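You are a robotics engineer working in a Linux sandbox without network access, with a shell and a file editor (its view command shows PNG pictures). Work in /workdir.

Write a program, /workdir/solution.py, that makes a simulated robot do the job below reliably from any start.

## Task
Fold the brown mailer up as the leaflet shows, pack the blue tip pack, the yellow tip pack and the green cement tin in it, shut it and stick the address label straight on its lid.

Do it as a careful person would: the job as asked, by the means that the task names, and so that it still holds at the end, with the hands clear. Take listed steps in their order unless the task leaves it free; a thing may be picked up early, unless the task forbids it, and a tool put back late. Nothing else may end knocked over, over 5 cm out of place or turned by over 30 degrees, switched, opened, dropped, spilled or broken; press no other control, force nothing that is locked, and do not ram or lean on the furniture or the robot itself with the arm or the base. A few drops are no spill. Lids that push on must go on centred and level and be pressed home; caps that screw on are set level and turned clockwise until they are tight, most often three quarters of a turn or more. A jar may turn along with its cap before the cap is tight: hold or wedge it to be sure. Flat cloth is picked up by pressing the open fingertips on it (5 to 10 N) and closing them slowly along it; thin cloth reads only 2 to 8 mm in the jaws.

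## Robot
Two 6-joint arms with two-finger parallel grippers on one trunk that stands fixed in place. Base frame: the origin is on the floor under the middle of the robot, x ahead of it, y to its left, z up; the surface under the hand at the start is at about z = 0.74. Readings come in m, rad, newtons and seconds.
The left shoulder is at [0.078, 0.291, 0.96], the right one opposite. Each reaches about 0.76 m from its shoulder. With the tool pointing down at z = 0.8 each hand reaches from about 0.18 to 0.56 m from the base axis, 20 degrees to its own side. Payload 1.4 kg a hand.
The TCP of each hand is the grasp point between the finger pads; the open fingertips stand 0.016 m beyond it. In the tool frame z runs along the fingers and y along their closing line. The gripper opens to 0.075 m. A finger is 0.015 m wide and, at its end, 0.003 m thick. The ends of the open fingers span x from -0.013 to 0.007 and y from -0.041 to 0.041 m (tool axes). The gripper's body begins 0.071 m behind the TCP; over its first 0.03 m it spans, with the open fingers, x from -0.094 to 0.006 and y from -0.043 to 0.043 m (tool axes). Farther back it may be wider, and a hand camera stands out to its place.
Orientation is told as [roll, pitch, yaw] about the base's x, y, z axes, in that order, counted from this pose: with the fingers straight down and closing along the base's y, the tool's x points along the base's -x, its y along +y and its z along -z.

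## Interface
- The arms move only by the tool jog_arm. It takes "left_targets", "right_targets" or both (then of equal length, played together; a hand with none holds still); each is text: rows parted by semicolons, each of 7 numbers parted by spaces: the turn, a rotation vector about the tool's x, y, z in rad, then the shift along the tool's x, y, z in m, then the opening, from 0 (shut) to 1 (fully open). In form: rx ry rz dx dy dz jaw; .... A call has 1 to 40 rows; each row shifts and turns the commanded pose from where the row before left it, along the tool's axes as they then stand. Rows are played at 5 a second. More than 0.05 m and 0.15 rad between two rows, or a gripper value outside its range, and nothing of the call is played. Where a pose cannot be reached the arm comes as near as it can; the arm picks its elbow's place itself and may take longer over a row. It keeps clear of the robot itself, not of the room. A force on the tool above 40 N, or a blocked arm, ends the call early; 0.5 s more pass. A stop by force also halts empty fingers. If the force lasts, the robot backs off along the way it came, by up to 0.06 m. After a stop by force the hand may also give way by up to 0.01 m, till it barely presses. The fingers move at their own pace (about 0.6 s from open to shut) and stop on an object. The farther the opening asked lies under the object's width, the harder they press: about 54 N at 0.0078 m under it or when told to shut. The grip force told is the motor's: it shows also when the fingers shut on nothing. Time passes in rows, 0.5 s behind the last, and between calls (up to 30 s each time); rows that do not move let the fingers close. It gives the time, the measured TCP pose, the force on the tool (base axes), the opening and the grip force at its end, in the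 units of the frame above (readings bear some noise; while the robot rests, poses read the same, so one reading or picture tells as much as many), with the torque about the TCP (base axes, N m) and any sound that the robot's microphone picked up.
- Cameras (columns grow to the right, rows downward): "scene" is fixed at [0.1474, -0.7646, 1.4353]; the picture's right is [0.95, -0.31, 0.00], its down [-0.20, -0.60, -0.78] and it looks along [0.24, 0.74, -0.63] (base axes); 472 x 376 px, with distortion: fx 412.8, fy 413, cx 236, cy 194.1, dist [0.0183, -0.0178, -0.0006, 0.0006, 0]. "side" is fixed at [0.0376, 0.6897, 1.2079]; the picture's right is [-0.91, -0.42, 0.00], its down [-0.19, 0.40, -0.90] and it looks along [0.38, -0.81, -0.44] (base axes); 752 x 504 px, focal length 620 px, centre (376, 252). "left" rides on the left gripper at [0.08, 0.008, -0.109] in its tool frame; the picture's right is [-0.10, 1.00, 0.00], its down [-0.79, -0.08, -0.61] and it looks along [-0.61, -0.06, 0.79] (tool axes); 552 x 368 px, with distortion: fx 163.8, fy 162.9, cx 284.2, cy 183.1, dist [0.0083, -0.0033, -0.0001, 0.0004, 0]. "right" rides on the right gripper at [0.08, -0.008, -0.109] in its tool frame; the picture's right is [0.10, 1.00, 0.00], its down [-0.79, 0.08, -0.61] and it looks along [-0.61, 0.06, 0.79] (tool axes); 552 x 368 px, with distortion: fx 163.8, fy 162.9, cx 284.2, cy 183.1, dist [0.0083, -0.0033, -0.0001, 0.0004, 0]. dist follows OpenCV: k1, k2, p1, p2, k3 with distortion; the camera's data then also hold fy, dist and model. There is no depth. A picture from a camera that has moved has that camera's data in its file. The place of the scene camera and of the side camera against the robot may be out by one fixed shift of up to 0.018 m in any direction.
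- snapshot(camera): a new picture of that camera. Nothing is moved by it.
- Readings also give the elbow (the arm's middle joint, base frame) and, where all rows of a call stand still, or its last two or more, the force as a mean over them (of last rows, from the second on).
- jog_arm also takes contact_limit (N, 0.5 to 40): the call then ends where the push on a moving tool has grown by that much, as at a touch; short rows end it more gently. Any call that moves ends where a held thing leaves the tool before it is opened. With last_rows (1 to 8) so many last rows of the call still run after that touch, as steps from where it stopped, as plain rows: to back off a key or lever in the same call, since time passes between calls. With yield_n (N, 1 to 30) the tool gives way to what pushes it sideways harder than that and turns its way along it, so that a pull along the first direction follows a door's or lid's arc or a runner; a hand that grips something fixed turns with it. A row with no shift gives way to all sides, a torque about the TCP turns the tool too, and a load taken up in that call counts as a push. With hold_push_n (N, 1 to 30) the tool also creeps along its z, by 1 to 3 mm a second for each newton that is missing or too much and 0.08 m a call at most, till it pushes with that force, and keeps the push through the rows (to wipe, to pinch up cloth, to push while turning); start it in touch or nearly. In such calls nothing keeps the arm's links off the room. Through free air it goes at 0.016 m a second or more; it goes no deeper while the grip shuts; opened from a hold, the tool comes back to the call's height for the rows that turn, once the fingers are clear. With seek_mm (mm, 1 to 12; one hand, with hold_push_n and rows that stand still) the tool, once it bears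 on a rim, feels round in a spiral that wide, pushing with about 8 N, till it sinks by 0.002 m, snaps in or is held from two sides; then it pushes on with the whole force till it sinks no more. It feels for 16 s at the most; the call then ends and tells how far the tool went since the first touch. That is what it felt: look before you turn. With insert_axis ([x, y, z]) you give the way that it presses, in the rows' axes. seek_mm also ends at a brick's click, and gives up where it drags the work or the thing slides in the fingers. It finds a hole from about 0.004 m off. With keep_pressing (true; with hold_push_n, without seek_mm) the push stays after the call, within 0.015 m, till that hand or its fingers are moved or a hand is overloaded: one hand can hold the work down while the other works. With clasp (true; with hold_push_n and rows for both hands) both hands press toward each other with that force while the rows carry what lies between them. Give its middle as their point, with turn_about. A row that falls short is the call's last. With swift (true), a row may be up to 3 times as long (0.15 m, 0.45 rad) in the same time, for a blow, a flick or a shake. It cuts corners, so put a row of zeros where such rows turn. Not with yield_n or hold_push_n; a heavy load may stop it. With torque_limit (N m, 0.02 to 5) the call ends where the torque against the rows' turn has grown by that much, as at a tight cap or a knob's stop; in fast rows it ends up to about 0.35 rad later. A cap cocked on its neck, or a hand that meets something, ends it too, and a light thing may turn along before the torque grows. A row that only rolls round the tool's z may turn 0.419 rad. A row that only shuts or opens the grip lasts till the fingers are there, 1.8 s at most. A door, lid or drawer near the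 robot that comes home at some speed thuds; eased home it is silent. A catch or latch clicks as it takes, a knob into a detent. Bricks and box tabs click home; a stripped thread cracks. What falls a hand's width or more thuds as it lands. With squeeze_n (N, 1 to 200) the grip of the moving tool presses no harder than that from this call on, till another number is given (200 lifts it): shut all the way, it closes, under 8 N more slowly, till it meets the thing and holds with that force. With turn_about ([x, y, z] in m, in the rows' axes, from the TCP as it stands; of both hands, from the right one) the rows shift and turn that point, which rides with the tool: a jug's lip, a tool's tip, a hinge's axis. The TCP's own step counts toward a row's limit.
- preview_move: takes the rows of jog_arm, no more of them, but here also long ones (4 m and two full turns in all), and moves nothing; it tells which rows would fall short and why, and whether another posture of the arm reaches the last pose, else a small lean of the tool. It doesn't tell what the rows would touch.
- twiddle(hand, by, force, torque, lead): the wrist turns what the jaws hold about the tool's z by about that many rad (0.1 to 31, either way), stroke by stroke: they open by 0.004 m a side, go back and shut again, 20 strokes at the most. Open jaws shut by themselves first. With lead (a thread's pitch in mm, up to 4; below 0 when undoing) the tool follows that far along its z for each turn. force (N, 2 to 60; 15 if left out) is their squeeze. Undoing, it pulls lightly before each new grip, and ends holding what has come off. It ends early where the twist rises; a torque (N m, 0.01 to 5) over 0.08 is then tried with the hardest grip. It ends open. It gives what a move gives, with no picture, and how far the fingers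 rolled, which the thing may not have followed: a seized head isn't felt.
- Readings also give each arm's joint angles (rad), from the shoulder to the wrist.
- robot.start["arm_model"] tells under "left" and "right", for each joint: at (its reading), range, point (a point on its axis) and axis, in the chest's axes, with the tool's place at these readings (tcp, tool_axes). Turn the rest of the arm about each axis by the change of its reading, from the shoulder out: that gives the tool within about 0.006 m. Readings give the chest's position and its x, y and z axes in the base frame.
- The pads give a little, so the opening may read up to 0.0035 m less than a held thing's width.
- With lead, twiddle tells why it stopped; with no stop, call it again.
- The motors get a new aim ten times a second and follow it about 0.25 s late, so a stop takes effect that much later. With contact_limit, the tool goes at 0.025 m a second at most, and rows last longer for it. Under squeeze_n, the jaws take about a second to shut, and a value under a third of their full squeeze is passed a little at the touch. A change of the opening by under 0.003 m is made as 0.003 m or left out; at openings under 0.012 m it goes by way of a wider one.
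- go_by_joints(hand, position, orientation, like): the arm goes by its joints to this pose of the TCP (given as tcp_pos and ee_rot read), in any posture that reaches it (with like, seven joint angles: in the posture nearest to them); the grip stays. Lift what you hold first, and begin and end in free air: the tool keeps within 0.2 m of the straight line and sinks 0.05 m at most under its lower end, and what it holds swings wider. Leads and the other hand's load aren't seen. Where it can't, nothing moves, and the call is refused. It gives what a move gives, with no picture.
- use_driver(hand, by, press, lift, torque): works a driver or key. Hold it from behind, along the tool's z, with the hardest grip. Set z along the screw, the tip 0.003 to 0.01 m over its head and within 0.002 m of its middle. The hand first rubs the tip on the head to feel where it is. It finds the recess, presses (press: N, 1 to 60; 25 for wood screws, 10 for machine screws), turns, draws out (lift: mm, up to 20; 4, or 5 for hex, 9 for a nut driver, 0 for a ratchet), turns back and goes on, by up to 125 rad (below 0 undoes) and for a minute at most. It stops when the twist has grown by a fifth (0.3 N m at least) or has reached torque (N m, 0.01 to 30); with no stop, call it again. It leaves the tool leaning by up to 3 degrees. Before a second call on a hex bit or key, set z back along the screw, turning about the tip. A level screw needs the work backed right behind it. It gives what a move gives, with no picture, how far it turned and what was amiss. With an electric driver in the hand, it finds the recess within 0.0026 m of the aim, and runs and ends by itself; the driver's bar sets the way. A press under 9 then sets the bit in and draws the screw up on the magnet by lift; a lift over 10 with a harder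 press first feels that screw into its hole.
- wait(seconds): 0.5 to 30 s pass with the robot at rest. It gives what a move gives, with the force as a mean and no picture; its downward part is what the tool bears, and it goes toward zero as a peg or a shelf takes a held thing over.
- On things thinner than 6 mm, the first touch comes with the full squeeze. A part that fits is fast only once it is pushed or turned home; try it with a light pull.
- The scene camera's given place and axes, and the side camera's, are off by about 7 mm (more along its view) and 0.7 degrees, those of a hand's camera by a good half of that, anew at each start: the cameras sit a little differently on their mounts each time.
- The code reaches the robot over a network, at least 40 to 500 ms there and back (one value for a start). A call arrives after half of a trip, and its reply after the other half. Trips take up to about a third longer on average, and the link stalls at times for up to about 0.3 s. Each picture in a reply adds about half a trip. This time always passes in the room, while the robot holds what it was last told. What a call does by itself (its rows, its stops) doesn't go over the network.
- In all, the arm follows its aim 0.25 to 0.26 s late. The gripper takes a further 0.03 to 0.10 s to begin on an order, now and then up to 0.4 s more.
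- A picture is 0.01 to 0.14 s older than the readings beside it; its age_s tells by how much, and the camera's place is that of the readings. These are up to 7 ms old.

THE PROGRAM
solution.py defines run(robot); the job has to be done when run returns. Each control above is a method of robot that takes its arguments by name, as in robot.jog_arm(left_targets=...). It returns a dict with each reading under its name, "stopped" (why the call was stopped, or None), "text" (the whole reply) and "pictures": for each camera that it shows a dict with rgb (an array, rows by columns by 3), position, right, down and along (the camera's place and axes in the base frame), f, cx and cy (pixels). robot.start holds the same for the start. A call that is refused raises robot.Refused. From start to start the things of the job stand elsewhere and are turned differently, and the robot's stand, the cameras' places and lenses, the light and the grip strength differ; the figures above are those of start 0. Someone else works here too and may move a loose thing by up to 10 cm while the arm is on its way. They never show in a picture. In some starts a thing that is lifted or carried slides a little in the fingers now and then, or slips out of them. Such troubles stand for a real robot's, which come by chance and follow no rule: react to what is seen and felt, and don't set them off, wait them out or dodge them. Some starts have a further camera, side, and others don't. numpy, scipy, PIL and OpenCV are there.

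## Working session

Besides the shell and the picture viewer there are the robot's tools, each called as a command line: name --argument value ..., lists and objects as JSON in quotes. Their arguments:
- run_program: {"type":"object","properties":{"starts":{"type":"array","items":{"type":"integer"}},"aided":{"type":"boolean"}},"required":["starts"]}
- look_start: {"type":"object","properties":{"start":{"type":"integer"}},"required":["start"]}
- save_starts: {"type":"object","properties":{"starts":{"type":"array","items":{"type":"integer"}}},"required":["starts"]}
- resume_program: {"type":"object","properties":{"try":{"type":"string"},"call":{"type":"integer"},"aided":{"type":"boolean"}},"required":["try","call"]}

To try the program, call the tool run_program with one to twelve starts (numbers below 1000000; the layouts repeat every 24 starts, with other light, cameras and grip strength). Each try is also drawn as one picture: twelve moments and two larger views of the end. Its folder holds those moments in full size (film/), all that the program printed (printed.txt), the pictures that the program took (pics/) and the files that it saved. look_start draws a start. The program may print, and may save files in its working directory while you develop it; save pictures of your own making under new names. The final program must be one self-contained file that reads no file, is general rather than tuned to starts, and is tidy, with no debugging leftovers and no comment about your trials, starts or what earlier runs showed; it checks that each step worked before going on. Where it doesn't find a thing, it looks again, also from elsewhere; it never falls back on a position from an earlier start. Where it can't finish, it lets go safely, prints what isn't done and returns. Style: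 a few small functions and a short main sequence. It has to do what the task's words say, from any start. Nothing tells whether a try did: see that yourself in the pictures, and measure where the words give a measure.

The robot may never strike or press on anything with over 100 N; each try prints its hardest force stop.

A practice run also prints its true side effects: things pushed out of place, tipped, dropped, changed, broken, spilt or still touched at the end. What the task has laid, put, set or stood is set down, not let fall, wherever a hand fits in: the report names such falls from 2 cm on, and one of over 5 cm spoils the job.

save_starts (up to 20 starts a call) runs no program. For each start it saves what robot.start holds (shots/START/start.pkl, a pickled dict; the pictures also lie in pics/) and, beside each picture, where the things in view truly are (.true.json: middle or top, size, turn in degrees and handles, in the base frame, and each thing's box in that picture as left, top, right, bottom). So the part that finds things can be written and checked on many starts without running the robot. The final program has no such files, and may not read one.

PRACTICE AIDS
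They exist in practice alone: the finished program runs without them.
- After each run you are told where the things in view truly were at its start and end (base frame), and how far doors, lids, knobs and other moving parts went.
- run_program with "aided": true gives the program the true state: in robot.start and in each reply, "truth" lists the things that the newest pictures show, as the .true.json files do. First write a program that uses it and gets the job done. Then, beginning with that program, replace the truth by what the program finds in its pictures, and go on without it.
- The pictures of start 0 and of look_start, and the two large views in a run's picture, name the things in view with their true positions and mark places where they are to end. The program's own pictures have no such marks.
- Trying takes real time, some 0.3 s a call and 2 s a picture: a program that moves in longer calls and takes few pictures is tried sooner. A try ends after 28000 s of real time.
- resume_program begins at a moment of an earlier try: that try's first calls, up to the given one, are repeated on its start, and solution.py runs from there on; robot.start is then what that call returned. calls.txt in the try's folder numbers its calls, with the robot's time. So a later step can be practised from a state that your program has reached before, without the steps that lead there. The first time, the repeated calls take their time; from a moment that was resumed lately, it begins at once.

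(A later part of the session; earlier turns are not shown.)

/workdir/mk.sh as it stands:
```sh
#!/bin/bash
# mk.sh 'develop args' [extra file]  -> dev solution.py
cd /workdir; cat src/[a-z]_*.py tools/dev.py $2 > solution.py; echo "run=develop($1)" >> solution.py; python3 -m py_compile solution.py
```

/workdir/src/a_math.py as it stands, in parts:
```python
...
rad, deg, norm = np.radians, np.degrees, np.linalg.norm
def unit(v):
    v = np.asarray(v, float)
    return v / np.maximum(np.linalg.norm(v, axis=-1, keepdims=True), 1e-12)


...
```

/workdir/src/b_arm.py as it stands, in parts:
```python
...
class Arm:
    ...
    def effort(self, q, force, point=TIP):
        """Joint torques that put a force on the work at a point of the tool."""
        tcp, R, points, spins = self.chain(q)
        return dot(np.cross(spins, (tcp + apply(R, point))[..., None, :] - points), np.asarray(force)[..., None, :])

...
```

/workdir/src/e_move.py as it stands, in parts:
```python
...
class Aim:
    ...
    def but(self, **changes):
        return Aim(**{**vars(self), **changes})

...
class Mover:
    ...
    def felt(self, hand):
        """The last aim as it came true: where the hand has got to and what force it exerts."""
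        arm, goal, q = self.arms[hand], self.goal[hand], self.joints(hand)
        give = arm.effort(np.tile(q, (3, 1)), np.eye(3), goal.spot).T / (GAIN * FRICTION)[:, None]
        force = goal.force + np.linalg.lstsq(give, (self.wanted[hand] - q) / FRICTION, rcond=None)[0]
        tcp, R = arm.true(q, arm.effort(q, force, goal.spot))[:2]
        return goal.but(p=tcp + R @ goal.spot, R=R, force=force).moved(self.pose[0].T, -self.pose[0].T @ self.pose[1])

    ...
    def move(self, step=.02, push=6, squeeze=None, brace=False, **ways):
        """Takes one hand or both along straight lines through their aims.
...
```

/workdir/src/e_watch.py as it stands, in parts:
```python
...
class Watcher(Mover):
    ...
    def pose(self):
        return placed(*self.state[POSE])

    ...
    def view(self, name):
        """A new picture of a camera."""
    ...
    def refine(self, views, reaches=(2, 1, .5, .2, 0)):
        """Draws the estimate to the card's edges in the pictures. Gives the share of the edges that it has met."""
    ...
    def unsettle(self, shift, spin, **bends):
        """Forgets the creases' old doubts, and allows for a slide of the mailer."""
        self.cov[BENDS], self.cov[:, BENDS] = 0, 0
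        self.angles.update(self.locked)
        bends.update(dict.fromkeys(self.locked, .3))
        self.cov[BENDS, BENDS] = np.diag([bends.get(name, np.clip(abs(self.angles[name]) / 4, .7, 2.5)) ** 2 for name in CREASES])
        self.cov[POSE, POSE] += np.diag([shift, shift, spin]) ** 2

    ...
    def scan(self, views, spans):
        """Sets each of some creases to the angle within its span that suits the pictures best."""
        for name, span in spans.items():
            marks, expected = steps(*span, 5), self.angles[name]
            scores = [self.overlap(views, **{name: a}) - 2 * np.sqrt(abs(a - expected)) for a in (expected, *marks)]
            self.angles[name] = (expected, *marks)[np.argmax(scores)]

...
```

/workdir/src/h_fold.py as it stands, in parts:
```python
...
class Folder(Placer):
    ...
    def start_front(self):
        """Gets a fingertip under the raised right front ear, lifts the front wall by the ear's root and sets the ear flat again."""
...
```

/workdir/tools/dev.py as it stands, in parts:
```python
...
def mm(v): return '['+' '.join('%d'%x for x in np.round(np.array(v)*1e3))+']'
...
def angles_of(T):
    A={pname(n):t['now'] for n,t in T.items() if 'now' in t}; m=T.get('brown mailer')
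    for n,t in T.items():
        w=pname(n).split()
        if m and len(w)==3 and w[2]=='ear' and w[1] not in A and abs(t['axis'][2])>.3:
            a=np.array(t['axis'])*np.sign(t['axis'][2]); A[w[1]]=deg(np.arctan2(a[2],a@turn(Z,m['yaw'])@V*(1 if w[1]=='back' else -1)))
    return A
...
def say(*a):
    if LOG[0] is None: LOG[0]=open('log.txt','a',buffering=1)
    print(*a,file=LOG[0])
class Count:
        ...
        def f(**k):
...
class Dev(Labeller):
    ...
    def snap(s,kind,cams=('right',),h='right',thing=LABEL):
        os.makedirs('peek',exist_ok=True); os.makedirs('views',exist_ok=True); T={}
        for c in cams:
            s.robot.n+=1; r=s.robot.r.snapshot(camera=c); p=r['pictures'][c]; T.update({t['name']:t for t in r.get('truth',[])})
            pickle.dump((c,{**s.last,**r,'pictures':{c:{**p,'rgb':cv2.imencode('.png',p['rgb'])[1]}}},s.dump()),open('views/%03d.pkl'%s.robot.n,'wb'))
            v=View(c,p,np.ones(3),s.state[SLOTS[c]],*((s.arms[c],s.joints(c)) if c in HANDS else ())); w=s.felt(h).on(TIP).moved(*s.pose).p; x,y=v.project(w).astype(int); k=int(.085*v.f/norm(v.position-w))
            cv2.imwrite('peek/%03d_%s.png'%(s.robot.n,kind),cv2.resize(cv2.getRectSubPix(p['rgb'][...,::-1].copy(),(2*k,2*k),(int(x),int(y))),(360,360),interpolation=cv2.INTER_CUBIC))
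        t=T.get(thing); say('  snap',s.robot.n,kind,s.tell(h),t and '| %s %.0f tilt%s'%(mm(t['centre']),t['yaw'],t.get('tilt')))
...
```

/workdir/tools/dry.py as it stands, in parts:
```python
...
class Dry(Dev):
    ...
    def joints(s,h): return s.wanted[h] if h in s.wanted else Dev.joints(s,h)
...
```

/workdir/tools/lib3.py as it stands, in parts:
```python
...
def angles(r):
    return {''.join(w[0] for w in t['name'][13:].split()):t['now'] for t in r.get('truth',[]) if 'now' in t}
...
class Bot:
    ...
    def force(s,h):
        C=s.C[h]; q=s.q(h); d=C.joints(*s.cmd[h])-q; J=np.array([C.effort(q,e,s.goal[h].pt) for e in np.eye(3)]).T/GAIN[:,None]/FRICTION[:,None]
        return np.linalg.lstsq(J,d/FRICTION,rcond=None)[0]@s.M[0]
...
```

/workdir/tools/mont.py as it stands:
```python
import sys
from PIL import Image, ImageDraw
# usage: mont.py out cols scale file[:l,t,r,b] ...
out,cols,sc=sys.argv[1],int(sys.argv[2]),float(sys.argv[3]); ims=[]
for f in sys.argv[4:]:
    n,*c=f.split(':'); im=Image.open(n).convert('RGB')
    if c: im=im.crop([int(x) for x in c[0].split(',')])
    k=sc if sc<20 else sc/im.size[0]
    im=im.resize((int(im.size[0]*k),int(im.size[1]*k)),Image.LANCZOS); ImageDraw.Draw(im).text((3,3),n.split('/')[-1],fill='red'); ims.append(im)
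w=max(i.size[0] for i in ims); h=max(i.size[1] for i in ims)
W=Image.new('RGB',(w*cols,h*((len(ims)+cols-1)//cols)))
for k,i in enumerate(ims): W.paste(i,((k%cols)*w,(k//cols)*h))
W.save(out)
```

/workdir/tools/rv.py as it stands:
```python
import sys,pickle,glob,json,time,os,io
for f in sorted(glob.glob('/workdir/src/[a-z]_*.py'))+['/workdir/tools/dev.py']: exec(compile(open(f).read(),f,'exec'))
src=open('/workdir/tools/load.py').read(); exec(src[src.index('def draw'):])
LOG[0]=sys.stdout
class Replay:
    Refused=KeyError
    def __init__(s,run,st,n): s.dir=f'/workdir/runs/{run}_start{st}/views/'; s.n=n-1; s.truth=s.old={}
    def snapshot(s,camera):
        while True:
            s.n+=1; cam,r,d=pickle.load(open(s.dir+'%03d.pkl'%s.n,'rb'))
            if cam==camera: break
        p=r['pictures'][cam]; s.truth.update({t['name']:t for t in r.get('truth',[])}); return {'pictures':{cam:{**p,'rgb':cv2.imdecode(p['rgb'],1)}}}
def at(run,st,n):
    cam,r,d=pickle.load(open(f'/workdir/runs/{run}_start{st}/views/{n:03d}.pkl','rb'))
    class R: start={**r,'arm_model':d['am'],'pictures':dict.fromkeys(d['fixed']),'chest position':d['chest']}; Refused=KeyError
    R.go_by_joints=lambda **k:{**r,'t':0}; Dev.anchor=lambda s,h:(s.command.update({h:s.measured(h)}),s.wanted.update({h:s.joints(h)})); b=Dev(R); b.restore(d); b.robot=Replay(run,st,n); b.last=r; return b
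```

```bash
cd /workdir && sed -n 1,94p src/e_watch.py; sed -n 100,138p src/b_arm.py
```

```text
# ---------------------------------------------------------------- keeping track

SLOTS = {'left': slice(0, 18), 'right': slice(18, 36), 'scene': slice(36, 42), 'side': slice(42, 48)}
POSE, BENDS = slice(48, 51), slice(51, 67)
ARM_DOUBT = np.r_[rad([.35, .35, .4, 2.5, 1.3, 1.2]), .01, .003, .003, rad([.1, .3, .1]), [.004] * 3, rad([.3] * 3)]
ARM_BIAS = np.eye(18)[10] * rad(-.85)
CAMERA_DOUBT = np.r_[[.015] * 3, rad([.8] * 3)]


def placed(x, y, yaw):
    return turn(Z, yaw), np.array([x, y, TABLE])


def separation(a, b):
    return norm((a - b) * [1, 1, rad(.17)], axis=-1)


class Watcher(Mover):
    """Keeps one estimate, with its covariance, of the errors of arms and cameras and of the mailer's place and creases."""

    def __init__(self, robot):
        super().__init__(robot)
        self.state, self.casts, self.things, self.locked, self.depth = np.zeros(BENDS.stop), {}, {}, {}, .69
        self.arms = {hand: Arm(robot.start['arm_model'][hand], np.array(robot.start['chest position']), self.state[SLOTS[hand]])
                     for hand in HANDS}
        self.fixed = [name for name in ('scene', 'side') if name in robot.start['pictures']]
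        self.forget()
        self.resume(*HANDS)

    def forget(self):
        """Sets the estimate back to a flat blank somewhere in front of the robot."""
        self.angles = dict.fromkeys(CREASES, 0.)
        self.state[:] = np.r_[ARM_BIAS, ARM_BIAS, np.zeros(12), .4, 0, -90, np.zeros(len(CREASES))]
        self.cov = np.diag(np.r_[ARM_DOUBT, ARM_DOUBT, CAMERA_DOUBT, CAMERA_DOUBT, .02, .02, 4, np.ones(len(CREASES))] ** 2)

    @property
    def pose(self):
        return placed(*self.state[POSE])

    def blocks(self):
        """What the hands must keep off: the things found, and all that stands behind the work and beyond the feeder."""
        if LABEL not in self.things:
            return {'unknown': Block(np.array([.6, 0, TABLE]), 0, (.9, 2, .17))}
        label = self.things[LABEL]
        return {**self.things, 'feeder': feeder_under(label), 'leaflet': Block(np.array([self.depth + .2, -.4, TABLE]), 0, (.4, 1.3, .7)),
                'tools': Block(np.array([.6, label.centre[1] - .55, TABLE]), 0, (.9, .8, .18))}

    def view(self, name):
        """A new picture of a camera."""
        picture, rider = self.robot.snapshot(camera=name)['pictures'][name], ()
        if name in HANDS:
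            force, spot = self.pose[0] @ self.felt(name).force, self.goal[name].spot
            rider = self.arms[name], self.joints(name), self.arms[name].effort(self.joints(name), force, spot) * self.goal[name].force.any()
        view = View(name, picture, self.casts.setdefault(name, colour_cast(picture['rgb'])), self.state[SLOTS[name]], *rider)
        view.mask(*map(np.concatenate, zip(*(self.arms[h].balls(self.joints(h), self.width(h)) for h in HANDS))))
        return view

    def rows(self, view, solid):
        """The rim points of a view, and how they move across the rim with the state and with the camera's jitter."""
        panels, points, out = view.rim(solid)
        pixels, normals, pulls = view.across(points, out)
        by_state, by_jitter = np.zeros((len(points), len(self.state))), -np.c_[pulls, np.cross(points - view.position, pulls)]
        by_state[:, SLOTS[view.name]] = by_jitter @ view.errors
        by_state[:, POSE] = np.c_[pulls[:, :2], rad(np.cross(points - self.pose[1], pulls)[:, 2])]
        by_state[:, BENDS] = solid.leverage(panels, points, pulls)
        return pixels, normals, norm(pulls, axis=1), by_state, by_jitter

    def refine(self, views, reaches=(2, 1, .5, .2, 0)):
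        """Draws the estimate to the card's edges in the pictures. Gives the share of the edges that it has met."""
        self.state[BENDS] = [self.angles[name] for name in CREASES]
        prior, n = self.state.copy(), len(self.state)
        information = block_diag(np.linalg.inv(self.cov), *(np.diag(view.wobble ** -2) for view in views))
        for view in views:
            view.errors = view.sensitivity()
        for reach in reaches:
            solid, parts = Solid(self.pose, self.angles), []
            for k, view in enumerate(views):
                pixels, normals, zoom, by_state, by_jitter = self.rows(view, solid)
                if len(pixels):
                    noise = np.hypot(.35, .0005 * zoom)
                    window = np.clip(reach * np.sqrt(dot(by_state @ self.cov, by_state)), 1.5 + 2 * noise, 30)
                    parts.append((np.c_[by_state, np.kron(np.eye(len(views))[k], by_jitter)], view.card_edges(pixels, normals, window),
                                  np.minimum(zoom / 1000, 1) / 3 / np.maximum(noise, window / 8) ** 2, np.maximum(noise, window / 4), noise))
            if not parts:
                return 0
            J, gaps, weights, scales, noise = map(np.concatenate, zip(*parts))
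            met = np.isfinite(gaps)
            step, known, left = robust_fit(J[met], gaps[met], weights[met], scales[met], information,
                                           np.r_[prior - self.state, -np.ravel([view.jitter for view in views])])
            self.state += step[:n]
            self.angles.update(zip(CREASES, self.state[BENDS]))
            for view, change in zip(views, step[n:].reshape(-1, 6)):

    def true(self, q, effort=0):
        """The chain as it truly stands at these readings."""
        tcp, R, points, spins = self.chain(q + self.sag(q, effort))
        B = exp(self.error[9:12])
        place = lambda p: (p - self.foot) @ B.T + self.foot + self.error[6:9]
        return place(tcp), B @ R, place(points), spins @ B.T

    def readings(self, tcp, R, force=np.zeros(3), point=TIP):
        """Readings at which the tool truly has this pose, and the torques for the force."""
        B = exp(self.error[9:12])
        q = self.joints((tcp - self.foot - self.error[6:9]) @ B + self.foot, B.T @ R)
        effort = self.effort(q, force, point)
        return q - self.sag(q, effort), effort

    def balls(self, q, jaw):
        """Spheres that fill hand and arm: centres and radii."""
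        tcp, R, points, spins = self.true(q)
        hand = HAND[:, :3] + SPREAD[:, None] * V * np.asarray(jaw)[..., None, None]
        shoulder, elbow, knuckle, wrist = (points[..., k, :] for k in (1, 2, 3, 4))
        swing, down = spins[..., 4, :] * self.side, unit(wrist - knuckle)
        crook = elbow + np.cross(unit(knuckle - elbow), .045 * spins[..., 2, :]) - .018 * self.side * spins[..., 2, :]
        arm = [wrist - .072 * swing, wrist - .035 * swing, wrist + .035 * swing, wrist + .07 * swing + .022 * down,
               wrist + .07 * swing - .015 * down, knuckle + .015 * down]
        arm += [crook + (knuckle - crook) * k for k in np.linspace(.12, .84, 6)]
        arm += [shoulder + (elbow - shoulder) * k for k in np.linspace(.25, 1, 4)]
        hand, load = (tcp[..., None, :] + p @ np.swapaxes(R, -1, -2) for p in (hand, self.load[:, :3]))
        return np.concatenate([hand, np.stack(arm, -2), load], -2), np.r_[HAND[:, 3], LINKS, self.load[:, 3]]


def bearable(effort):
    """The share of these joint torques that can be asked for before an arm counts as blocked."""
    return 1 / np.maximum(abs(effort / GAIN / LAG).max(-1), 1)


def gap_between(a, b):
    """Least distance between two sets of spheres."""
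    d = dot(a[0], a[0])[..., :, None] + dot(b[0], b[0])[..., None, :] - 2 * a[0] @ np.swapaxes(b[0], -1, -2)
    return (np.sqrt(np.maximum(d, 0)) - a[1][:, None] - b[1]).min((-1, -2))
```

```bash
cd /workdir && cat > tools/hs.py <<'EOF'
# hs.py RUN START n,n : true tip place from the right + side pictures n, n+1 (arm offsets freed)
import sys
A=sys.argv[1:]
exec(open('/workdir/tools/rv.py').read())
for n in map(int,A[2].split(',')):
    b=at(A[0],A[1],n); f0=b.felt('right'); e0=b.arms['right'].error.copy()
    views=[b.view('right'),b.view('side')]
    b.scan(views,{'front':(0,90),'right front ear':(0,90)})
    b.unsettle(.002,.7,**{'front':4,'right front ear':6}); i=np.arange(18,24); b.cov[i,i]+=rad([.3,.3,.3,2,2,2])**2
    q=b.refine(views); f=b.felt('right')
    print(n,'q%.2f'%q,'felt',mm(f0.p),'seen',mm(f.p),'F',f0.force.round(1),'dq',deg(b.arms['right'].error-e0)[:6].round(1),'front %.0f ear %.0f'%(b.angles['front'],b.angles['right front ear']),'q',b.joints('right').round(2),'effort',b.arms['right'].effort(b.joints('right'),b.pose[0]@f0.force,b.goal['right'].spot).round(2))
EOF
python3 tools/hs.py 154 121 104,108,112
```

```text
104 q0.93 felt [127 -132 2] seen [126 -132 2] F [ 0.2  2.4 -6.9] dq [ 0.   0.   0.   0.  -0.1 -0.1] front 0 ear 14 q [ 0.93  0.19  2.87 -0.31  1.96 -0.69] effort [-0.32  0.98  0.33  0.07 -0.24  0.05]
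108 q0.92 felt [127 -121 4] seen [125 -122 4] F [-0.1  1.9 -0.8] dq [ 0.1  0.   0.  -0.1 -0.3 -0. ] front 0 ear 9 q [ 0.88  0.19  2.85 -0.31  1.95 -0.74] effort [-0.21 -0.1  -0.45 -0.24  0.13 -0.05]
112 q0.94 felt [115 -120 5] seen [113 -123 4] F [-4.4  2.7 -0.4] dq [ 0.   0.   0.   0.  -0.7  0.4] front 0 ear 24 q [ 0.95  0.24  2.78 -0.25  2.   -0.67] effort [ 0.52 -1.01 -2.37 -1.19 -0.24 -0.02]
```

```bash
cd /workdir && cat > /tmp/x.py <<'EOF'

def fine(b):
    def follow(s,hand,at,marks,limit=10,steer=.5):
        marks=[5,9,12,17,22,28,35,50]
        ahead = lambda m: unit(at(m + .5).p - at(m - .5).p)
        along=0
        for before, mark in zip(marks, marks[1:]):
            s.move(**{hand: [at(m).but(force=at(m).force + along * ahead(m)) for m in ((before + mark) / 2, mark)]},brace=True)
            extra = s.felt(hand).force - at(mark).force
            along = extra @ ahead(mark)
            s.snap('s%d'%mark,('right','side'),thing='brown mailer')
            A=angles_of(s.robot.r.snapshot(camera='side')['truth'] and {t['name']:t for t in s.robot.r.snapshot(camera='side')['truth']})
            say('     aim',mm(at(mark).p),at(mark).force.round(1),'along %.1f'%along,{k:round(v) for k,v in A.items() if 'front' in k})
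        raise Done
    Dev.follow=follow
    b.start_front()
EOF
./mk.sh "source='152',view=100,todo='fine(b)',peek=1" /tmp/x.py
```

```text
(no output)
```

resume_program --try "152_start121" --call 100 --aided true

```text
start 121: the program ran to its end; ended at 174 s after 41 calls; force stops 0; side effects: parcel is still touched; picture: runs/155_start121/film.png
truly, at the start (base frame, m): brown mailer middle [0.319, -0.118, 0.741], turned -102.0 degrees; blue tip pack middle [0.465, 0.061, 0.749], turned -6.0 degrees; brown mailer inside top [0.323, -0.119, 0.743], turned -102.0 degrees; yellow tip pack middle [0.243, 0.206, 0.749], turned -55.0 degrees; green cement tin middle [0.582, 0.113, 0.748], turned 31.0 degrees; address label middle [0.361, -0.481, 0.815], turned -68.0 degrees; brown mailer right outer wall middle [0.291, -0.25, 0.741], turned to -0.0 degrees (shut 90.0, open 0.0); brown mailer right wall top middle [0.283, -0.289, 0.741], turned to 0.0 degrees (shut 90.0, open 0.0); brown mailer right back ear middle [0.384, -0.255, 0.741], turned to 0.0 degrees (shut 90.0, open 0.0); brown mailer right inner wall middle [0.275, -0.328, 0.741], turned to 0.0 degrees (shut 90.0, open 0.0); brown mailer right front ear middle [0.205, -0.217, 0.741], turned to -0.0 degrees (shut 90.0, open 0.0); brown mailer back wall middle [0.41, -0.137, 0.741], turned to -0.0 degrees (shut 90.0, open 0.0); brown mailer right lid wing middle [0.476, -0.268, 0.741], turned to 0.0 degrees (shut 90.0, open 0.0); brown mailer front wall middle [0.228, -0.099, 0.741], turned to -0.0 degrees (shut 90.0, open 0.0); brown mailer lid middle [0.5, -0.156, 0.741], turned to -0.0 degrees (shut 90.0, open 0.0); label feeder middle [0.385, -0.471, 0.777], turned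 -68.0 degrees
truly, at the end (base frame, m): brown mailer middle [0.395, -0.082, 0.741], turned -90.0 degrees; blue tip pack middle [0.511, 0.196, 0.749], turned -6.0 degrees; brown mailer inside top [0.399, -0.082, 0.743], turned -90.0 degrees; yellow tip pack middle [0.243, 0.206, 0.749], turned -55.0 degrees; green cement tin middle [0.582, 0.113, 0.748], turned 31.0 degrees; address label middle [0.361, -0.481, 0.815], turned -68.0 degrees; brown mailer left outer wall middle [0.396, 0.053, 0.742], turned to 0.1 degrees (shut 90.0, open 0.0); brown mailer right front ear middle [0.305, -0.2, 0.756], turned to 23.7 degrees (shut 90.0, open 0.0); brown mailer left front ear middle [0.304, 0.038, 0.746], turned to 0.0 degrees (shut 90.0, open 0.0); brown mailer left wall top middle [0.396, 0.093, 0.742], turned to 0.1 degrees (shut 90.0, open 0.0); brown mailer front wall middle [0.303, -0.082, 0.746], turned to 6.9 degrees (shut 90.0, open 0.0); brown mailer left back ear middle [0.487, 0.038, 0.742], turned to 0.1 degrees (shut 90.0, open 0.0); brown mailer right outer wall middle [0.395, -0.217, 0.742], turned to 0.0 degrees (shut 90.0, open 0.0); brown mailer back wall middle [0.489, -0.082, 0.742], turned to 0.0 degrees (shut 90.0, open 0.0); brown mailer right wall top middle [0.395, -0.257, 0.742], turned to 0.1 degrees (shut 90.0, open 0.0); brown mailer left inner wall middle [0.396, 0.132, 0.742], turned to 0.0 degrees (shut 90.0, open 0.0)
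truly, parts that move: brown mailer right outer wall turns from 90 (shut) to 0 (open) degrees: -0 at the start, -0 to -0 on the way, 0 at the end; brown mailer right wall top turns from 90 (shut) to 0 (open) degrees: 0 at the start, 0 to 0.1 on the way, 0.1 at the end; brown mailer right back ear turns from 90 (shut) to 0 (open) degrees: 0 at the start, 0 to 0 on the way, 0 at the end; brown mailer right inner wall turns from 90 (shut) to 0 (open) degrees: 0 at the start, 0 to 0 on the way, 0 at the end; brown mailer right front ear turns from 90 (shut) to 0 (open) degrees: -0 at the start, -0 to 44.9 on the way, 23.7 at the end; brown mailer back wall turns from 90 (shut) to 0 (open) degrees: -0 at the start, -0 to -0 on the way, 0 at the end; brown mailer right lid wing turns from 90 (shut) to 0 (open) degrees: 0 at the start, 0 to 0 on the way, 0 at the end; brown mailer front wall turns from 90 (shut) to 0 (open) degrees: -0 at the start, -0 to 23.3 on the way, 6.9 at the end
```

```bash
cd /workdir && cat runs/155_start121/log.txt | cut -c1-200; python3 tools/mont.py v/m.png 4 0.8 $(ls runs/155_start121/peek/*.png | head -12)
```

```text
  pair 7 224 0.28 [20 -2 41 185] 0.98 [24 147 0 83] [47]
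  look 102 r q0.97 n146 [387 -85] -91.7 err[0 0] 0.4 rfe24(23)
  floor 103 r [127 -132 2] d[1 0 2] F[0 2 -5] w29.5 | [393 -83 741] -92 tilt0 rfe19
  wedged 105 r [114 -121 6] d[9 2 4] F[-4 5 -3] w29.9 | [394 -83 741] -91 tilt0 rfe31
  snap 109 s9 r [117 -117 11] d[13 7 7] F[-2 6 -2] w29.9 | [395 -82 741] -90 tilt0
     aim [104 -123 5] [0.  5.8 1.7] along -3.8 {'right front ear': 32, 'left front ear': 0, 'front': 6}
  snap 112 s12 r [116 -116 13] d[12 6 5] F[-2 3 -1] w29.9 | [395 -82 741] -90 tilt0
     aim [104 -122 8] [0.  6.1 2.2] along -3.9 {'right front ear': 33, 'left front ear': 0, 'front': 7}
  snap 115 s17 r [115 -115 17] d[11 6 3] F[-2 1 1] w29.9 | [395 -82 741] -90 tilt0
     aim [104 -121 15] [0.  6.4 2.1] along -2.5 {'right front ear': 35, 'left front ear': 0, 'front': 11}
  snap 118 s22 r [115 -113 24] d[11 5 3] F[-2 2 0] w29.9 | [395 -82 742] -90 tilt0
     aim [104 -119 21] [0.  6.4 1.2] along -2.5 {'right front ear': 41, 'left front ear': 0, 'front': 15}
  snap 121 s28 r [114 -112 29] d[10 4 2] F[-2 2 0] w29.9 | [395 -82 742] -90 tilt0
     aim [104 -116 28] [0.  6.4 0.2] along -1.9 {'right front ear': 45, 'left front ear': 0, 'front': 18}
  snap 124 s35 r [114 -110 35] d[10 1 0] F[-2 2 0] w29.9 | [395 -82 742] -90 tilt0
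     aim [104 -111 35] [ 0.   6.1 -0.9] along -1.6 {'right front ear': 45, 'left front ear': 0, 'front': 23}
  snap 127 s50 r [96 -85 58] d[-8 15 9] F[0 2 -5] w29.5 | [395 -82 741] -90 tilt0
     aim [104 -99 49] [ 0.   3.8 -0.6] along -4.7 {'right front ear': 24, 'left front ear': 0, 'front': 7}
STOP 127
```

View /workdir/v/m.png

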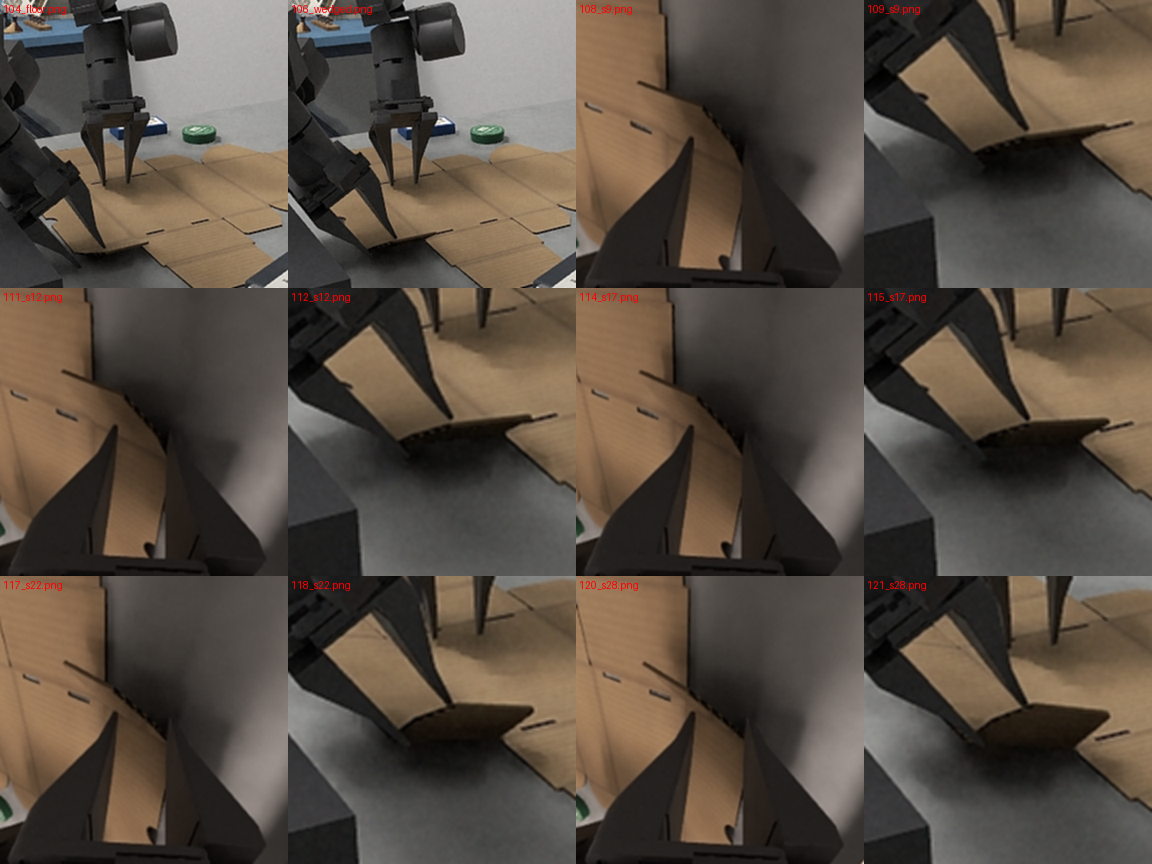

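```bash
cd /workdir; mkdir -p bak/152 && cp src/*.py bak/152/; sed -n 175,262p src/h_fold.py; sed -n 1,112p src/f_hand.py
```

```text
            return pad(upright, 90 - upright, .018, CARD).on(TIP).by(hinge - PANELS[top].hinge, jaw=0)
        out, (outer, top, inner) = SIDES[hand] * U, flap(hand + ' outer')
        self.settle()
        if self.angles[outer] > 20:
            return
        if self.angles[top] + self.angles[inner] < 9:
            self.pry(hand, top, [(0, 0), (.1, .025), (.1, -.025)], MIDDLE, 55)
        start, pads = self.angles[outer] + self.angles[top] + self.angles[inner], pads_along(top, {}, [(0, 0)], 3)
        ways = [(cost + (25 - lean) / 60, pad, partial(sweeping, pad, lean=lean)) for (cost, pad), lean in product(pads, (25, 17, 10))]
        options = [(cost, [at(start).by(out * BEHIND), lifted(pad, 0), lifted(pad, 88)]) for cost, pad, at in ways]
        states = [{}, {top: 90, inner: 0}, {outer: 88, top: 2, inner: 0}]
        pad, at = ways[self.team(hand, options, states, flap(outer), MIDDLE, 3 * out)][1:]
        self.get_behind(hand, at, start, out)
        self.follow(hand, at, steps(start, 88, 16))
        self.move(**{hand: [lifted(pad, 5).but(jaw=.015), lifted(pad, 5)]}, step=.01, squeeze=200, brace=True)
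        self.grasped(hand)
        self.follow(hand, partial(lifted, pad), steps(5, 88, 14))
        end = lifted(pad, 50, 70)
        self.move(**{hand: [lifted(pad, 70, 80), end, end.but(jaw=.05), end.by(-end.R[:, 2] * .04, jaw=.05)]}, brace=True)
        self.angles.update({top: 4, inner: 19})
        self.check(outer, 39, 20)

    def raise_back(self, hand, angle):
        """Pinches a standing back ear, takes the back wall over from the other hand and swings it up to an angle.
        The ear may turn a little in the pinch, so the hand looks and makes up for that."""
        def at(tilt, splay, a):
            grip = Aim([s * .095, .034, .036], leaning(90 - start + tilt))
            return swung(grip.turned([s * .095, .0563, 0], s * Z, np.interp(a - start, [0, 25], [ajar, splay])), a)
        s, ear, start = SIDES[hand], hand + ' back ear', self.angles['back']
        ajar, ways, marks = 90 - self.angles[ear], list(product(range(-15, 31, 5), (0, 8, 16, 22))), np.linspace(start, angle, 8)
        options = [((tilt + 2 * splay) / 200, [at(tilt, splay, a) for a in marks]) for tilt, splay in ways]
        way = ways[self.pick(hand, options, [{'back': a} for a in marks], [ear, 'back'])]
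        self.pinch(hand, at(*way, start))
        if self.keeper:
            self.let_go(self.keeper, back=.04, up=.03)
            clear = [(2 * d, [self.aim(self.keeper).by(-V * d)]) for d in (.002, .015, .03, .045)]
            self.move(**{self.keeper: clear[self.pick(self.keeper, clear, [{'back': angle + 4}], [])][1]})
        self.keeper = hand
        self.move(**{hand: [at(*way, a) for a in steps(start, angle, 4)]})
        self.trace('swung', hand)
        self.angles.update({'back': angle, ear: 90 - way[1] * .8})
        self.look(OTHER[hand], 'scene', spans={'back': (angle - 20, angle)})
        if self.angles['back'] < angle - 3:
            self.move(**{hand: [at(*way, a) for a in steps(angle, min(2 * angle - 1 - self.angles['back'], angle + 10), 4)]})
            self.trace('swung', hand)
            self.angles['back'] = angle

    def draw_walls(self, clamp):
        """The left hand draws the front wall upright with one fingertip on its ear, and sets the other tip on the back ear."""
        def edge(wall, point, angle):
            R, t = fold({**self.angles, wall: angle})[f'left {wall} ear']
            return R @ [*point, CARD / 2] + t

        def at(lean, a, share=0., weight=4):
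            span = edge('back', (-.122, .1256), 88) - front(88)
            x, y = turn(span, -lean) @ unit(np.cross(span, -Z)), unit(span)
            return Aim(front(a) + share * span, np.c_[x, y, np.cross(x, y)], norm(span) - CARD, -weight * Z,
                       TIP + V * norm(span) * (share - .5))
        front, start, leans = partial(edge, 'front', (-.139, -.1168)), self.angles['front'], (0, 6, 12, 18)
        options = [(lean / 100, [at(lean, a) for a in (start, 88)]) for lean in leans]
        at = partial(at, leans[self.pick('left', options, [{}, {'front': 88}], ['front', 'left front ear', 'left back ear'], clamp)])
        self.touch_down('left', at(start), push=2)
        self.trace('on', 'left')
        self.move(left=[at(a).but(force=V * .7 - 4 * Z) for a in steps(start, 88, 3)] + [at(88, .75, 12)], push=3)
        self.trace('both', 'left')
        if norm(self.felt('left').p - self.aim('left').p) > .008:
            raise Failed('the fingertips have missed the ears')
        self.angles.update(back=88, front=88)

    def stand_walls(self):
        """Brings front and back wall upright, and keeps them so by pinching both right ears where their ends meet.
        One hand holds on all the while, or the lid's weight would tip the mailer over."""
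        clamp = Aim([.097, .003, .028], leaning(31))
        if not self.keeper:
            self.settle()
            self.park('right')
        if self.angles['back'] < (75 if self.keeper == 'right' else 0 if self.keeper else 30):
            self.raise_back('left', max(self.angles['back'] + 3, 45))
        if self.keeper != 'right':
            self.raise_back('right', 88)
        self.draw_walls(clamp)
        self.keeper, slack = 'left', self.aim('right').on(TIP).but(force=NONE)
        self.move(right=[slack, slack.but(jaw=.03), clamp.but(jaw=.03), clamp], step=.012, squeeze=200)
        self.grasped('right')
        self.keeper = 'right'
        self.move(right=clamp.but(force=-13 * Z))
        self.let_go('left', self.goal['left'].jaw + .004)
        self.angles.update(dict.fromkeys(['right front ear', 'right back ear'], 89))


# ---------------------------------------------------------------- handling

SURVEY = [(.38, .12, .91, 15, -25, 0), (.43, .16, .87, 35, -35, 30), (.49, .06, .88, 18, 0, 40), (.36, -.04, .87, 10, 0, 90),
          (.33, .07, .88, 0, 0, -30), (.4, .03, .87, 8, 0, -90), (.47, -.06, .87, 30, 10, -40), (.36, .05, .87, 38, 30, -20)]
LOOKOUTS = [(.36, .3, .95, 35, 0, 0), (.25, .25, .95, 0, 0, 60), (.45, .2, .97, 50, 20, 0)]
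LENS, FOCUS = np.array([.08, 0, -.109]), np.array([.01, 0, .1])
Load = namedtuple('Load', 'grip low high')


def pointing(out, tilt, roll):
    """Tool axes with the fingers tilted from straight down toward a level direction; unrolled, the camera is behind them."""
    return axes(out * np.sin(rad(tilt)) - Z * np.cos(rad(tilt)), -out) @ turn(Z, roll)


class Handler(Watcher):
    """Moves that all steps share."""
    keeper = None

    def hover(self, hand, x, y, z, tilt, swing=0, roll=0, jaw=OPEN):
        """Travels to a place given for the left hand, or to its mirror image for the right one."""
        (R, t), arm = self.pose, self.arms[hand]
        place = np.array([x, y * arm.side, z])
        out = turn(Z, swing * arm.side) @ unit((place - arm.foot) * [1, 1, 0])
        self.travel(hand, Aim(place, pointing(out, tilt, roll * arm.side), jaw).moved(R.T, -R.T @ t))

    def leave(self, hand):
        """Takes a pressing hand off its work."""
        if self.goal[hand].force.any():
            slack = self.aim(hand).but(force=NONE)
            self.move(**{hand: [slack, slack.by(Z * .01), slack.by(unit(Z - slack.R[:, 2]) * .05)]})

    def park(self, *hands):
        """Puts hands up on their own sides."""
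        for hand in hands:
            self.leave(hand)
            if norm(self.goal[hand].tcp - [.3, .3 * self.arms[hand].side, .97]) > .03:
                self.hover(hand, .3, .3, .97, 17, jaw=self.goal[hand].jaw)

    def approach(self, hand, aim, look=True):
        """Travels to an aim, once the other hand has made room for it, and sees that the mailer is still there."""
        other = OTHER[hand]
        there = self.arms[hand].balls(self.solve(hand, [aim])[0][0], aim.jaw)
        busy = self.goal[other].force.any() or self.goal[other].jaw == 0
        if not busy and gap_between(there, self.arms[other].balls(self.joints(other), OPEN)) < .04:
            self.park(other)
        self.leave(hand)
        self.travel(hand, aim)
        if look and self.look(hand) > .018:
            raise Failed('the mailer has moved')

    def touch_down(self, hand, aim, push=6, look=True):
        """Comes down gently on an aim, and presses."""
        self.approach(hand, aim.by(Z * .045), look)
        self.move(**{hand: [aim.by(Z * h, force=NONE) for h in (.008, .004, .001, -.001)] + [aim.but(force=aim.force * Z)]}, push=push)

    def grasped(self, hand, low=.0008, high=.005):
        self.trace('pinch', hand)
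        if not low < self.width(hand) < high:
            raise Failed(f'the {hand} hand missed its grip')

    def pinch(self, hand, aim, way=None, high=.005):
        """Comes in along the fingers, or from another way, and shuts them on card."""
        aim = aim.on(TIP).but(force=NONE, jaw=.03)
        self.approach(hand, aim.by(-aim.R[:, 2] * .055 if way is None else way))
        self.move(**{hand: [aim, aim.but(jaw=0)]}, step=.012, squeeze=200)
        self.grasped(hand, high=high)
        if norm(self.felt(hand).p - aim.p) > .016:
            raise Failed(f'the {hand} hand has run into the card')

    def let_go(self, hand, jaw=.03, back=.055, up=0.):
        aim = self.felt(hand).on(TIP).but(force=NONE)
        self.move(**{hand: [aim, aim.but(jaw=jaw), aim.by(Z * up - aim.R[:, 2] * back, jaw=jaw)]})

    def steady(self, hand):
        """Sees that a hand that holds the mailer has not slipped off it."""
        self.trace('steady', hand)
        if self.felt(hand).p[2] < self.aim(hand).p[2] - .01:
            raise Failed(f'the {hand} hand has slipped off')

    def carries(self, hand):
        """Whether a hand still has the thing that it took."""
        if hand in self.loads and not self.loads[hand].low < self.width(hand) < self.loads[hand].high:
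            self.unload(hand)
        return hand in self.loads

    def unload(self, hand):
        del self.loads[hand]
        self.arms[hand].load = np.zeros((0, 4))

    def back_off(self):
        """Frees the hands from whatever they touch but do not carry, and parks them. One that keeps the mailer in shape stays."""
        hands = [hand for hand in HANDS if hand != self.keeper]
        for hand in sorted(hands, key=self.holding):
            with suppress(Failed):
                if self.carries(hand):
                    self.move(**{hand: self.felt(hand).by(Z * .04, force=NONE)})
                elif self.felt(hand).tcp[2] < .21 or self.width(hand) < .016:
                    self.let_go(hand, np.clip(self.width(hand) + .01, .025, OPEN))
        for hand in sorted(hands, key=lambda hand: -self.felt(hand).tcp[2]):
            with suppress(Failed):
                self.park(hand)

    def put_back(self):
        """Sets what the hands still carry down where they took it."""
        self.keeper = None
        for hand in filter(self.carries, HANDS):
            grip = self.loads[hand].grip.moved(self.pose[0].T, -self.pose[0].T @ self.pose[1])
            with suppress(Failed):
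                self.approach(hand, grip.by(Z * .05), look=False)
                self.move(**{hand: grip}, step=.008)
```

```bash
cd /workdir && sed -n 230,302p src/e_move.py; cat dry.sh; cat tools/dry.py | cut -c1-260
```

```text
    def rank(self, hand, options, states, touch=(), keep=12, least=0):
        """The best of some options, each a cost and a list of aims: score, aims, true and commanded spheres."""
        arm, (costs, ways) = self.arms[hand], zip(*options)
        q, effort = (x.reshape(len(ways), -1, 6) for x in self.solve(hand, [a for way in ways for a in way]))
        able = np.flatnonzero(np.minimum(arm.slack(q), arm.slack(q + effort / GAIN) + .1).min(1) > least)
        if not len(able):
            raise Failed(f'the {hand} hand cannot reach')
        jaws = np.array([[a.jaw for a in way] for way in ways])
        steps = np.arange(max(len(states), q.shape[1])) % q.shape[1]
        margins = self.margins(hand, q[able][:, steps], jaws[able][:, steps], states, touch).min(1)
        grades, costs = graded(margins, self.AMPLE), np.array(costs)[able]
        return [Option(k, grades[i], costs[i], arm.balls(q[k], jaws[k]), arm.balls((q + effort / GAIN)[k], OPEN), margins[i])
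                for i in np.argsort(costs - grades)[:keep] for k in [able[i]]]

    def pair(self, first, second):
        """The indices of the two ranked options, one for each hand, that go best together."""
        def score(a, b, gap=1.):
            return min(a.grade, b.grade, 1.1 * (gap - .015) / .025) + .1 * (a.grade + b.grade) - a.cost - b.cost
        best = -np.inf, None, None
        for a, b in sorted(product(first, second), key=lambda both: -score(*both))[:8000]:
            if score(a, b) <= best[0]:
                break
            gap = gap_between(a.told, b.told).min()
            if score(a, b, gap) > best[0]:
                best = max(best, (score(a, b, min(gap, gap_between(a.true, b.true).min())), a, b), key=lambda found: found[0])
        a, b = best[1:]
        self.trace('pair', a, b)
        return a.index, b.index

    def travel(self, hand, aim):
        """Takes a hand through free air to an aim, and sees that it gets there."""
        for _ in range(2):
            if self.astray(hand):
                self.trace('astray', hand)
                self.resume(hand)
            self.route(hand, aim)
            if not self.astray(hand):
                break

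    def route(self, hand, aim):
        """Goes to an aim by the joints and around what is in the way. The hand leans if it cannot reach."""
        arm, other, (R, t) = self.arms[hand], OTHER[hand], self.pose
        across = np.cross(aim.p + (t - arm.foot) @ R, Z)
        aims = [aim.turned(aim.p, across, lean).but(force=NONE) for lean in range(0, 25, 3)]
        ends = self.solve(hand, aims)[0]
        choice = np.minimum(arm.slack(ends), -.02).argmax()
        start, end, aim = self.wanted[hand], ends[choice], aims[choice]
        if arm.slack(end) < -.2:
            raise Failed(f'the {hand} hand cannot reach')
        blocked = [self.arms[other].balls(q, OPEN) for q in (self.joints(other), self.arms[other].joints(*self.command[other][:2]))]
        random, share = np.random.default_rng(0), np.linspace(0, 1, 7)[:, None]
        for count, spread in (1, 0), (40, .3), (150, .6):
            vias = start + (end - start) * np.array([[.3], [.7]]) + spread * np.array([.6, .7, .7, 1, 1, 1]) * (
                random.normal(size=(count, 1, 6)) + .4 * random.normal(size=(count, 2, 6)))
            nodes = np.concatenate([np.tile(start, (count, 1, 1)), vias, np.tile(end, (count, 1, 1))], 1)
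            q = (nodes[:, :-1, None] + np.diff(nodes, axis=1)[:, :, None] * share).reshape(count, -1, 6)
            balls = arm.balls(q, OPEN)
            gap = np.minimum(*(gap_between(balls, b) for b in blocked)) - .01
            low = (balls[0][..., 2] - balls[1]).min(-1) - TABLE
            margins = np.dstack([self.margins(hand, q, aim.jaw, [{}]), gap, low])
            ample = np.array([.1, .03, .02, .03, .04, .03, .035])
            tips = balls[0][..., :1, :]
            need = np.minimum(*(margins[0, k] + .1 * norm(tips - tips[0, k], axis=-1) for k in (0, -1)))
            need = np.minimum(need, ample * [0, 1, 1, 1, 1, 1, 1])
            lack = np.maximum((need - margins) / np.maximum(need, ample / 3), .1).max(1)
            best = (lack.max(1) + .03 * abs(np.diff(nodes, axis=1)).max(2).sum(1)).argmin()
            if lack[best].max() < .2:
                break
        self.trace('travel', hand, count, lack[best], margins[best])
        commands = [q for a, b in zip(nodes[best], nodes[best, 1:]) for q in np.linspace(a, b, int(abs(b - a).max() / .11) + 2)[1:]]
        jaws = np.where(np.arange(len(commands)) < len(commands) // 3, self.goal[hand].jaw, aim.jaw)
        self.play({hand: (commands, jaws, end, aim)})
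#!/bin/bash
export OMP_NUM_THREADS=1 OPENBLAS_NUM_THREADS=1; cd /workdir; timeout 575 python3 tools/dry.py "$1" ${2:-0} 2>&1 | awk '!s[$0]++' | cut -c1-600 | head -40
import sys,pickle,glob,json,time,os,io
for f in sorted(glob.glob('/workdir/src/[a-z]_*.py'))+['/workdir/tools/dev.py']: exec(compile(open(f).read(),f,'exec'))
def things(s): return {t['name']:t for f in glob.glob(f'/workdir/shots/{s}/pics/*.true.json') for t in json.load(open(f))['things']}
class Fake:
    Refused=KeyError
    def __init__(s,start): s.start=pickle.load(open(f'/workdir/shots/{start}/start.pkl','rb')); s.start.update(text='',stopped=None)
    def __getattr__(s,n): return lambda **k:s.start
class Dry(Dev):
    dry=True; roomy=False
    def joints(s,h): return s.wanted[h] if h in s.wanted else Dev.joints(s,h)
    def look(s,*a,**k): s.angles.update(s.locked); return 0
    def view(s,*a): pass
    def astray(s,h): return False
    def anchor(s,h): s.command[h],s.wanted[h]=s.measured(h),s.joints(h)
    def grasped(s,*a,**k): pass
    def inside(s,n): s.watch('left', np.array([0, -.005, .02]), Z); return True
    def sight(s,*a,**k): pass
    def label_slip(s): s.watch('left',hanging(s.aim('right'),[0,0,0,14])[1].mean(0),unit(V*.64+Z*.77)); return NONE
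    def carries(s,h): return h in s.loads
    def latch(s,h,home): s.move(**{h:home.but(force=-36*Z,jaw=.035)}); s.move(**{h:home.but(force=-15*Z,jaw=0)})
    def locate(s,n):
        t=s.T[n]; s.things.setdefault(n,Block(np.array(t['centre']),t['yaw'],SIZES[n]))
    def shift(s,n,goal,square=False):
        say('  shift',short(n),mm(s.things[n].centre[:2]),mm(goal[:2])); Dev.shift(s,n,goal,square)
        if square: s.things[n]=s.things[n]._replace(yaw=0)
    def calibrate(s):
        m=s.T['brown mailer']; s.state[POSE]=*m['centre'][:2],m['yaw']
        for h in HANDS:
            s.park(OTHER[h])
            for p in SURVEY: s.hover(h,*p)
        s.park('right')
    def back_off(s):
        if s.stage!=20: raise Done
        s.park(*HANDS)
    def label_taken(s,v): pass
    def tow(s,p): say('  shift tow',mm(p[:2])); Dev.tow(s,p)
    def check_label(s): s.watch('left',np.array([LABEL_AT,0,LID]),Z)
def dry(start,stop=0,setup=None):
    LOG[0]=io.StringIO(); Dry.stop=stop; b=Dry(Fake(start)); b.T=things(start)
    if setup: setup(b)
    try: fold_up(b); b.pack_all(); shut(b); label(b); say('DONE')
    except Done: pass
    except Failed as e: say('FAILED',e)
    return LOG[0].getvalue()
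def brief(start):
    import contextlib,traceback
    t=time.time()
    with contextlib.redirect_stdout(io.StringIO()):
        try: L=dry(start,int(sys.argv[2])).split('\n')
        except Exception: return traceback.format_exc()[-250:]
    out=[]; st=0; last={}
    for l in L:
        if l.startswith('=='): st=l.split()[1]
        if l.startswith('  pair'):
            v=[float(x) for x in re.findall(r'-?[\d.]+',l)][2:]
            if min(v[0],v[5])<.06 or min(v[1],v[6])<5 or min(v[2],v[7])<3 or min(v[3],v[8])<-13 or min(v[4],v[9])<3 or v[10]<15: out.append('@'+st+' '+' '.join('%s%g'%(k,x) for k,x,lim in zip('qtscoQTSCOg',v,(.06,5,3,-13,3)*2+(15,)) if x<lim))
        elif l.startswith('  plan'): last[st]=l.split()[1:]
        elif l.startswith(('  travel','  FAIL','FAIL','DONE','  shift')): out.append('@'+st+l)
    return '%d (%.0fs) '%(start,time.time()-t)+' '.join(v[-1].replace('0.','.') for v in last.values())+' '+re.sub(' +',' ',' '.join(out))
if __name__=='__main__':
    from multiprocessing import Pool
    with Pool(2) as p:
        for l in p.imap(brief,eval(sys.argv[1])): print(l,flush=True)
```

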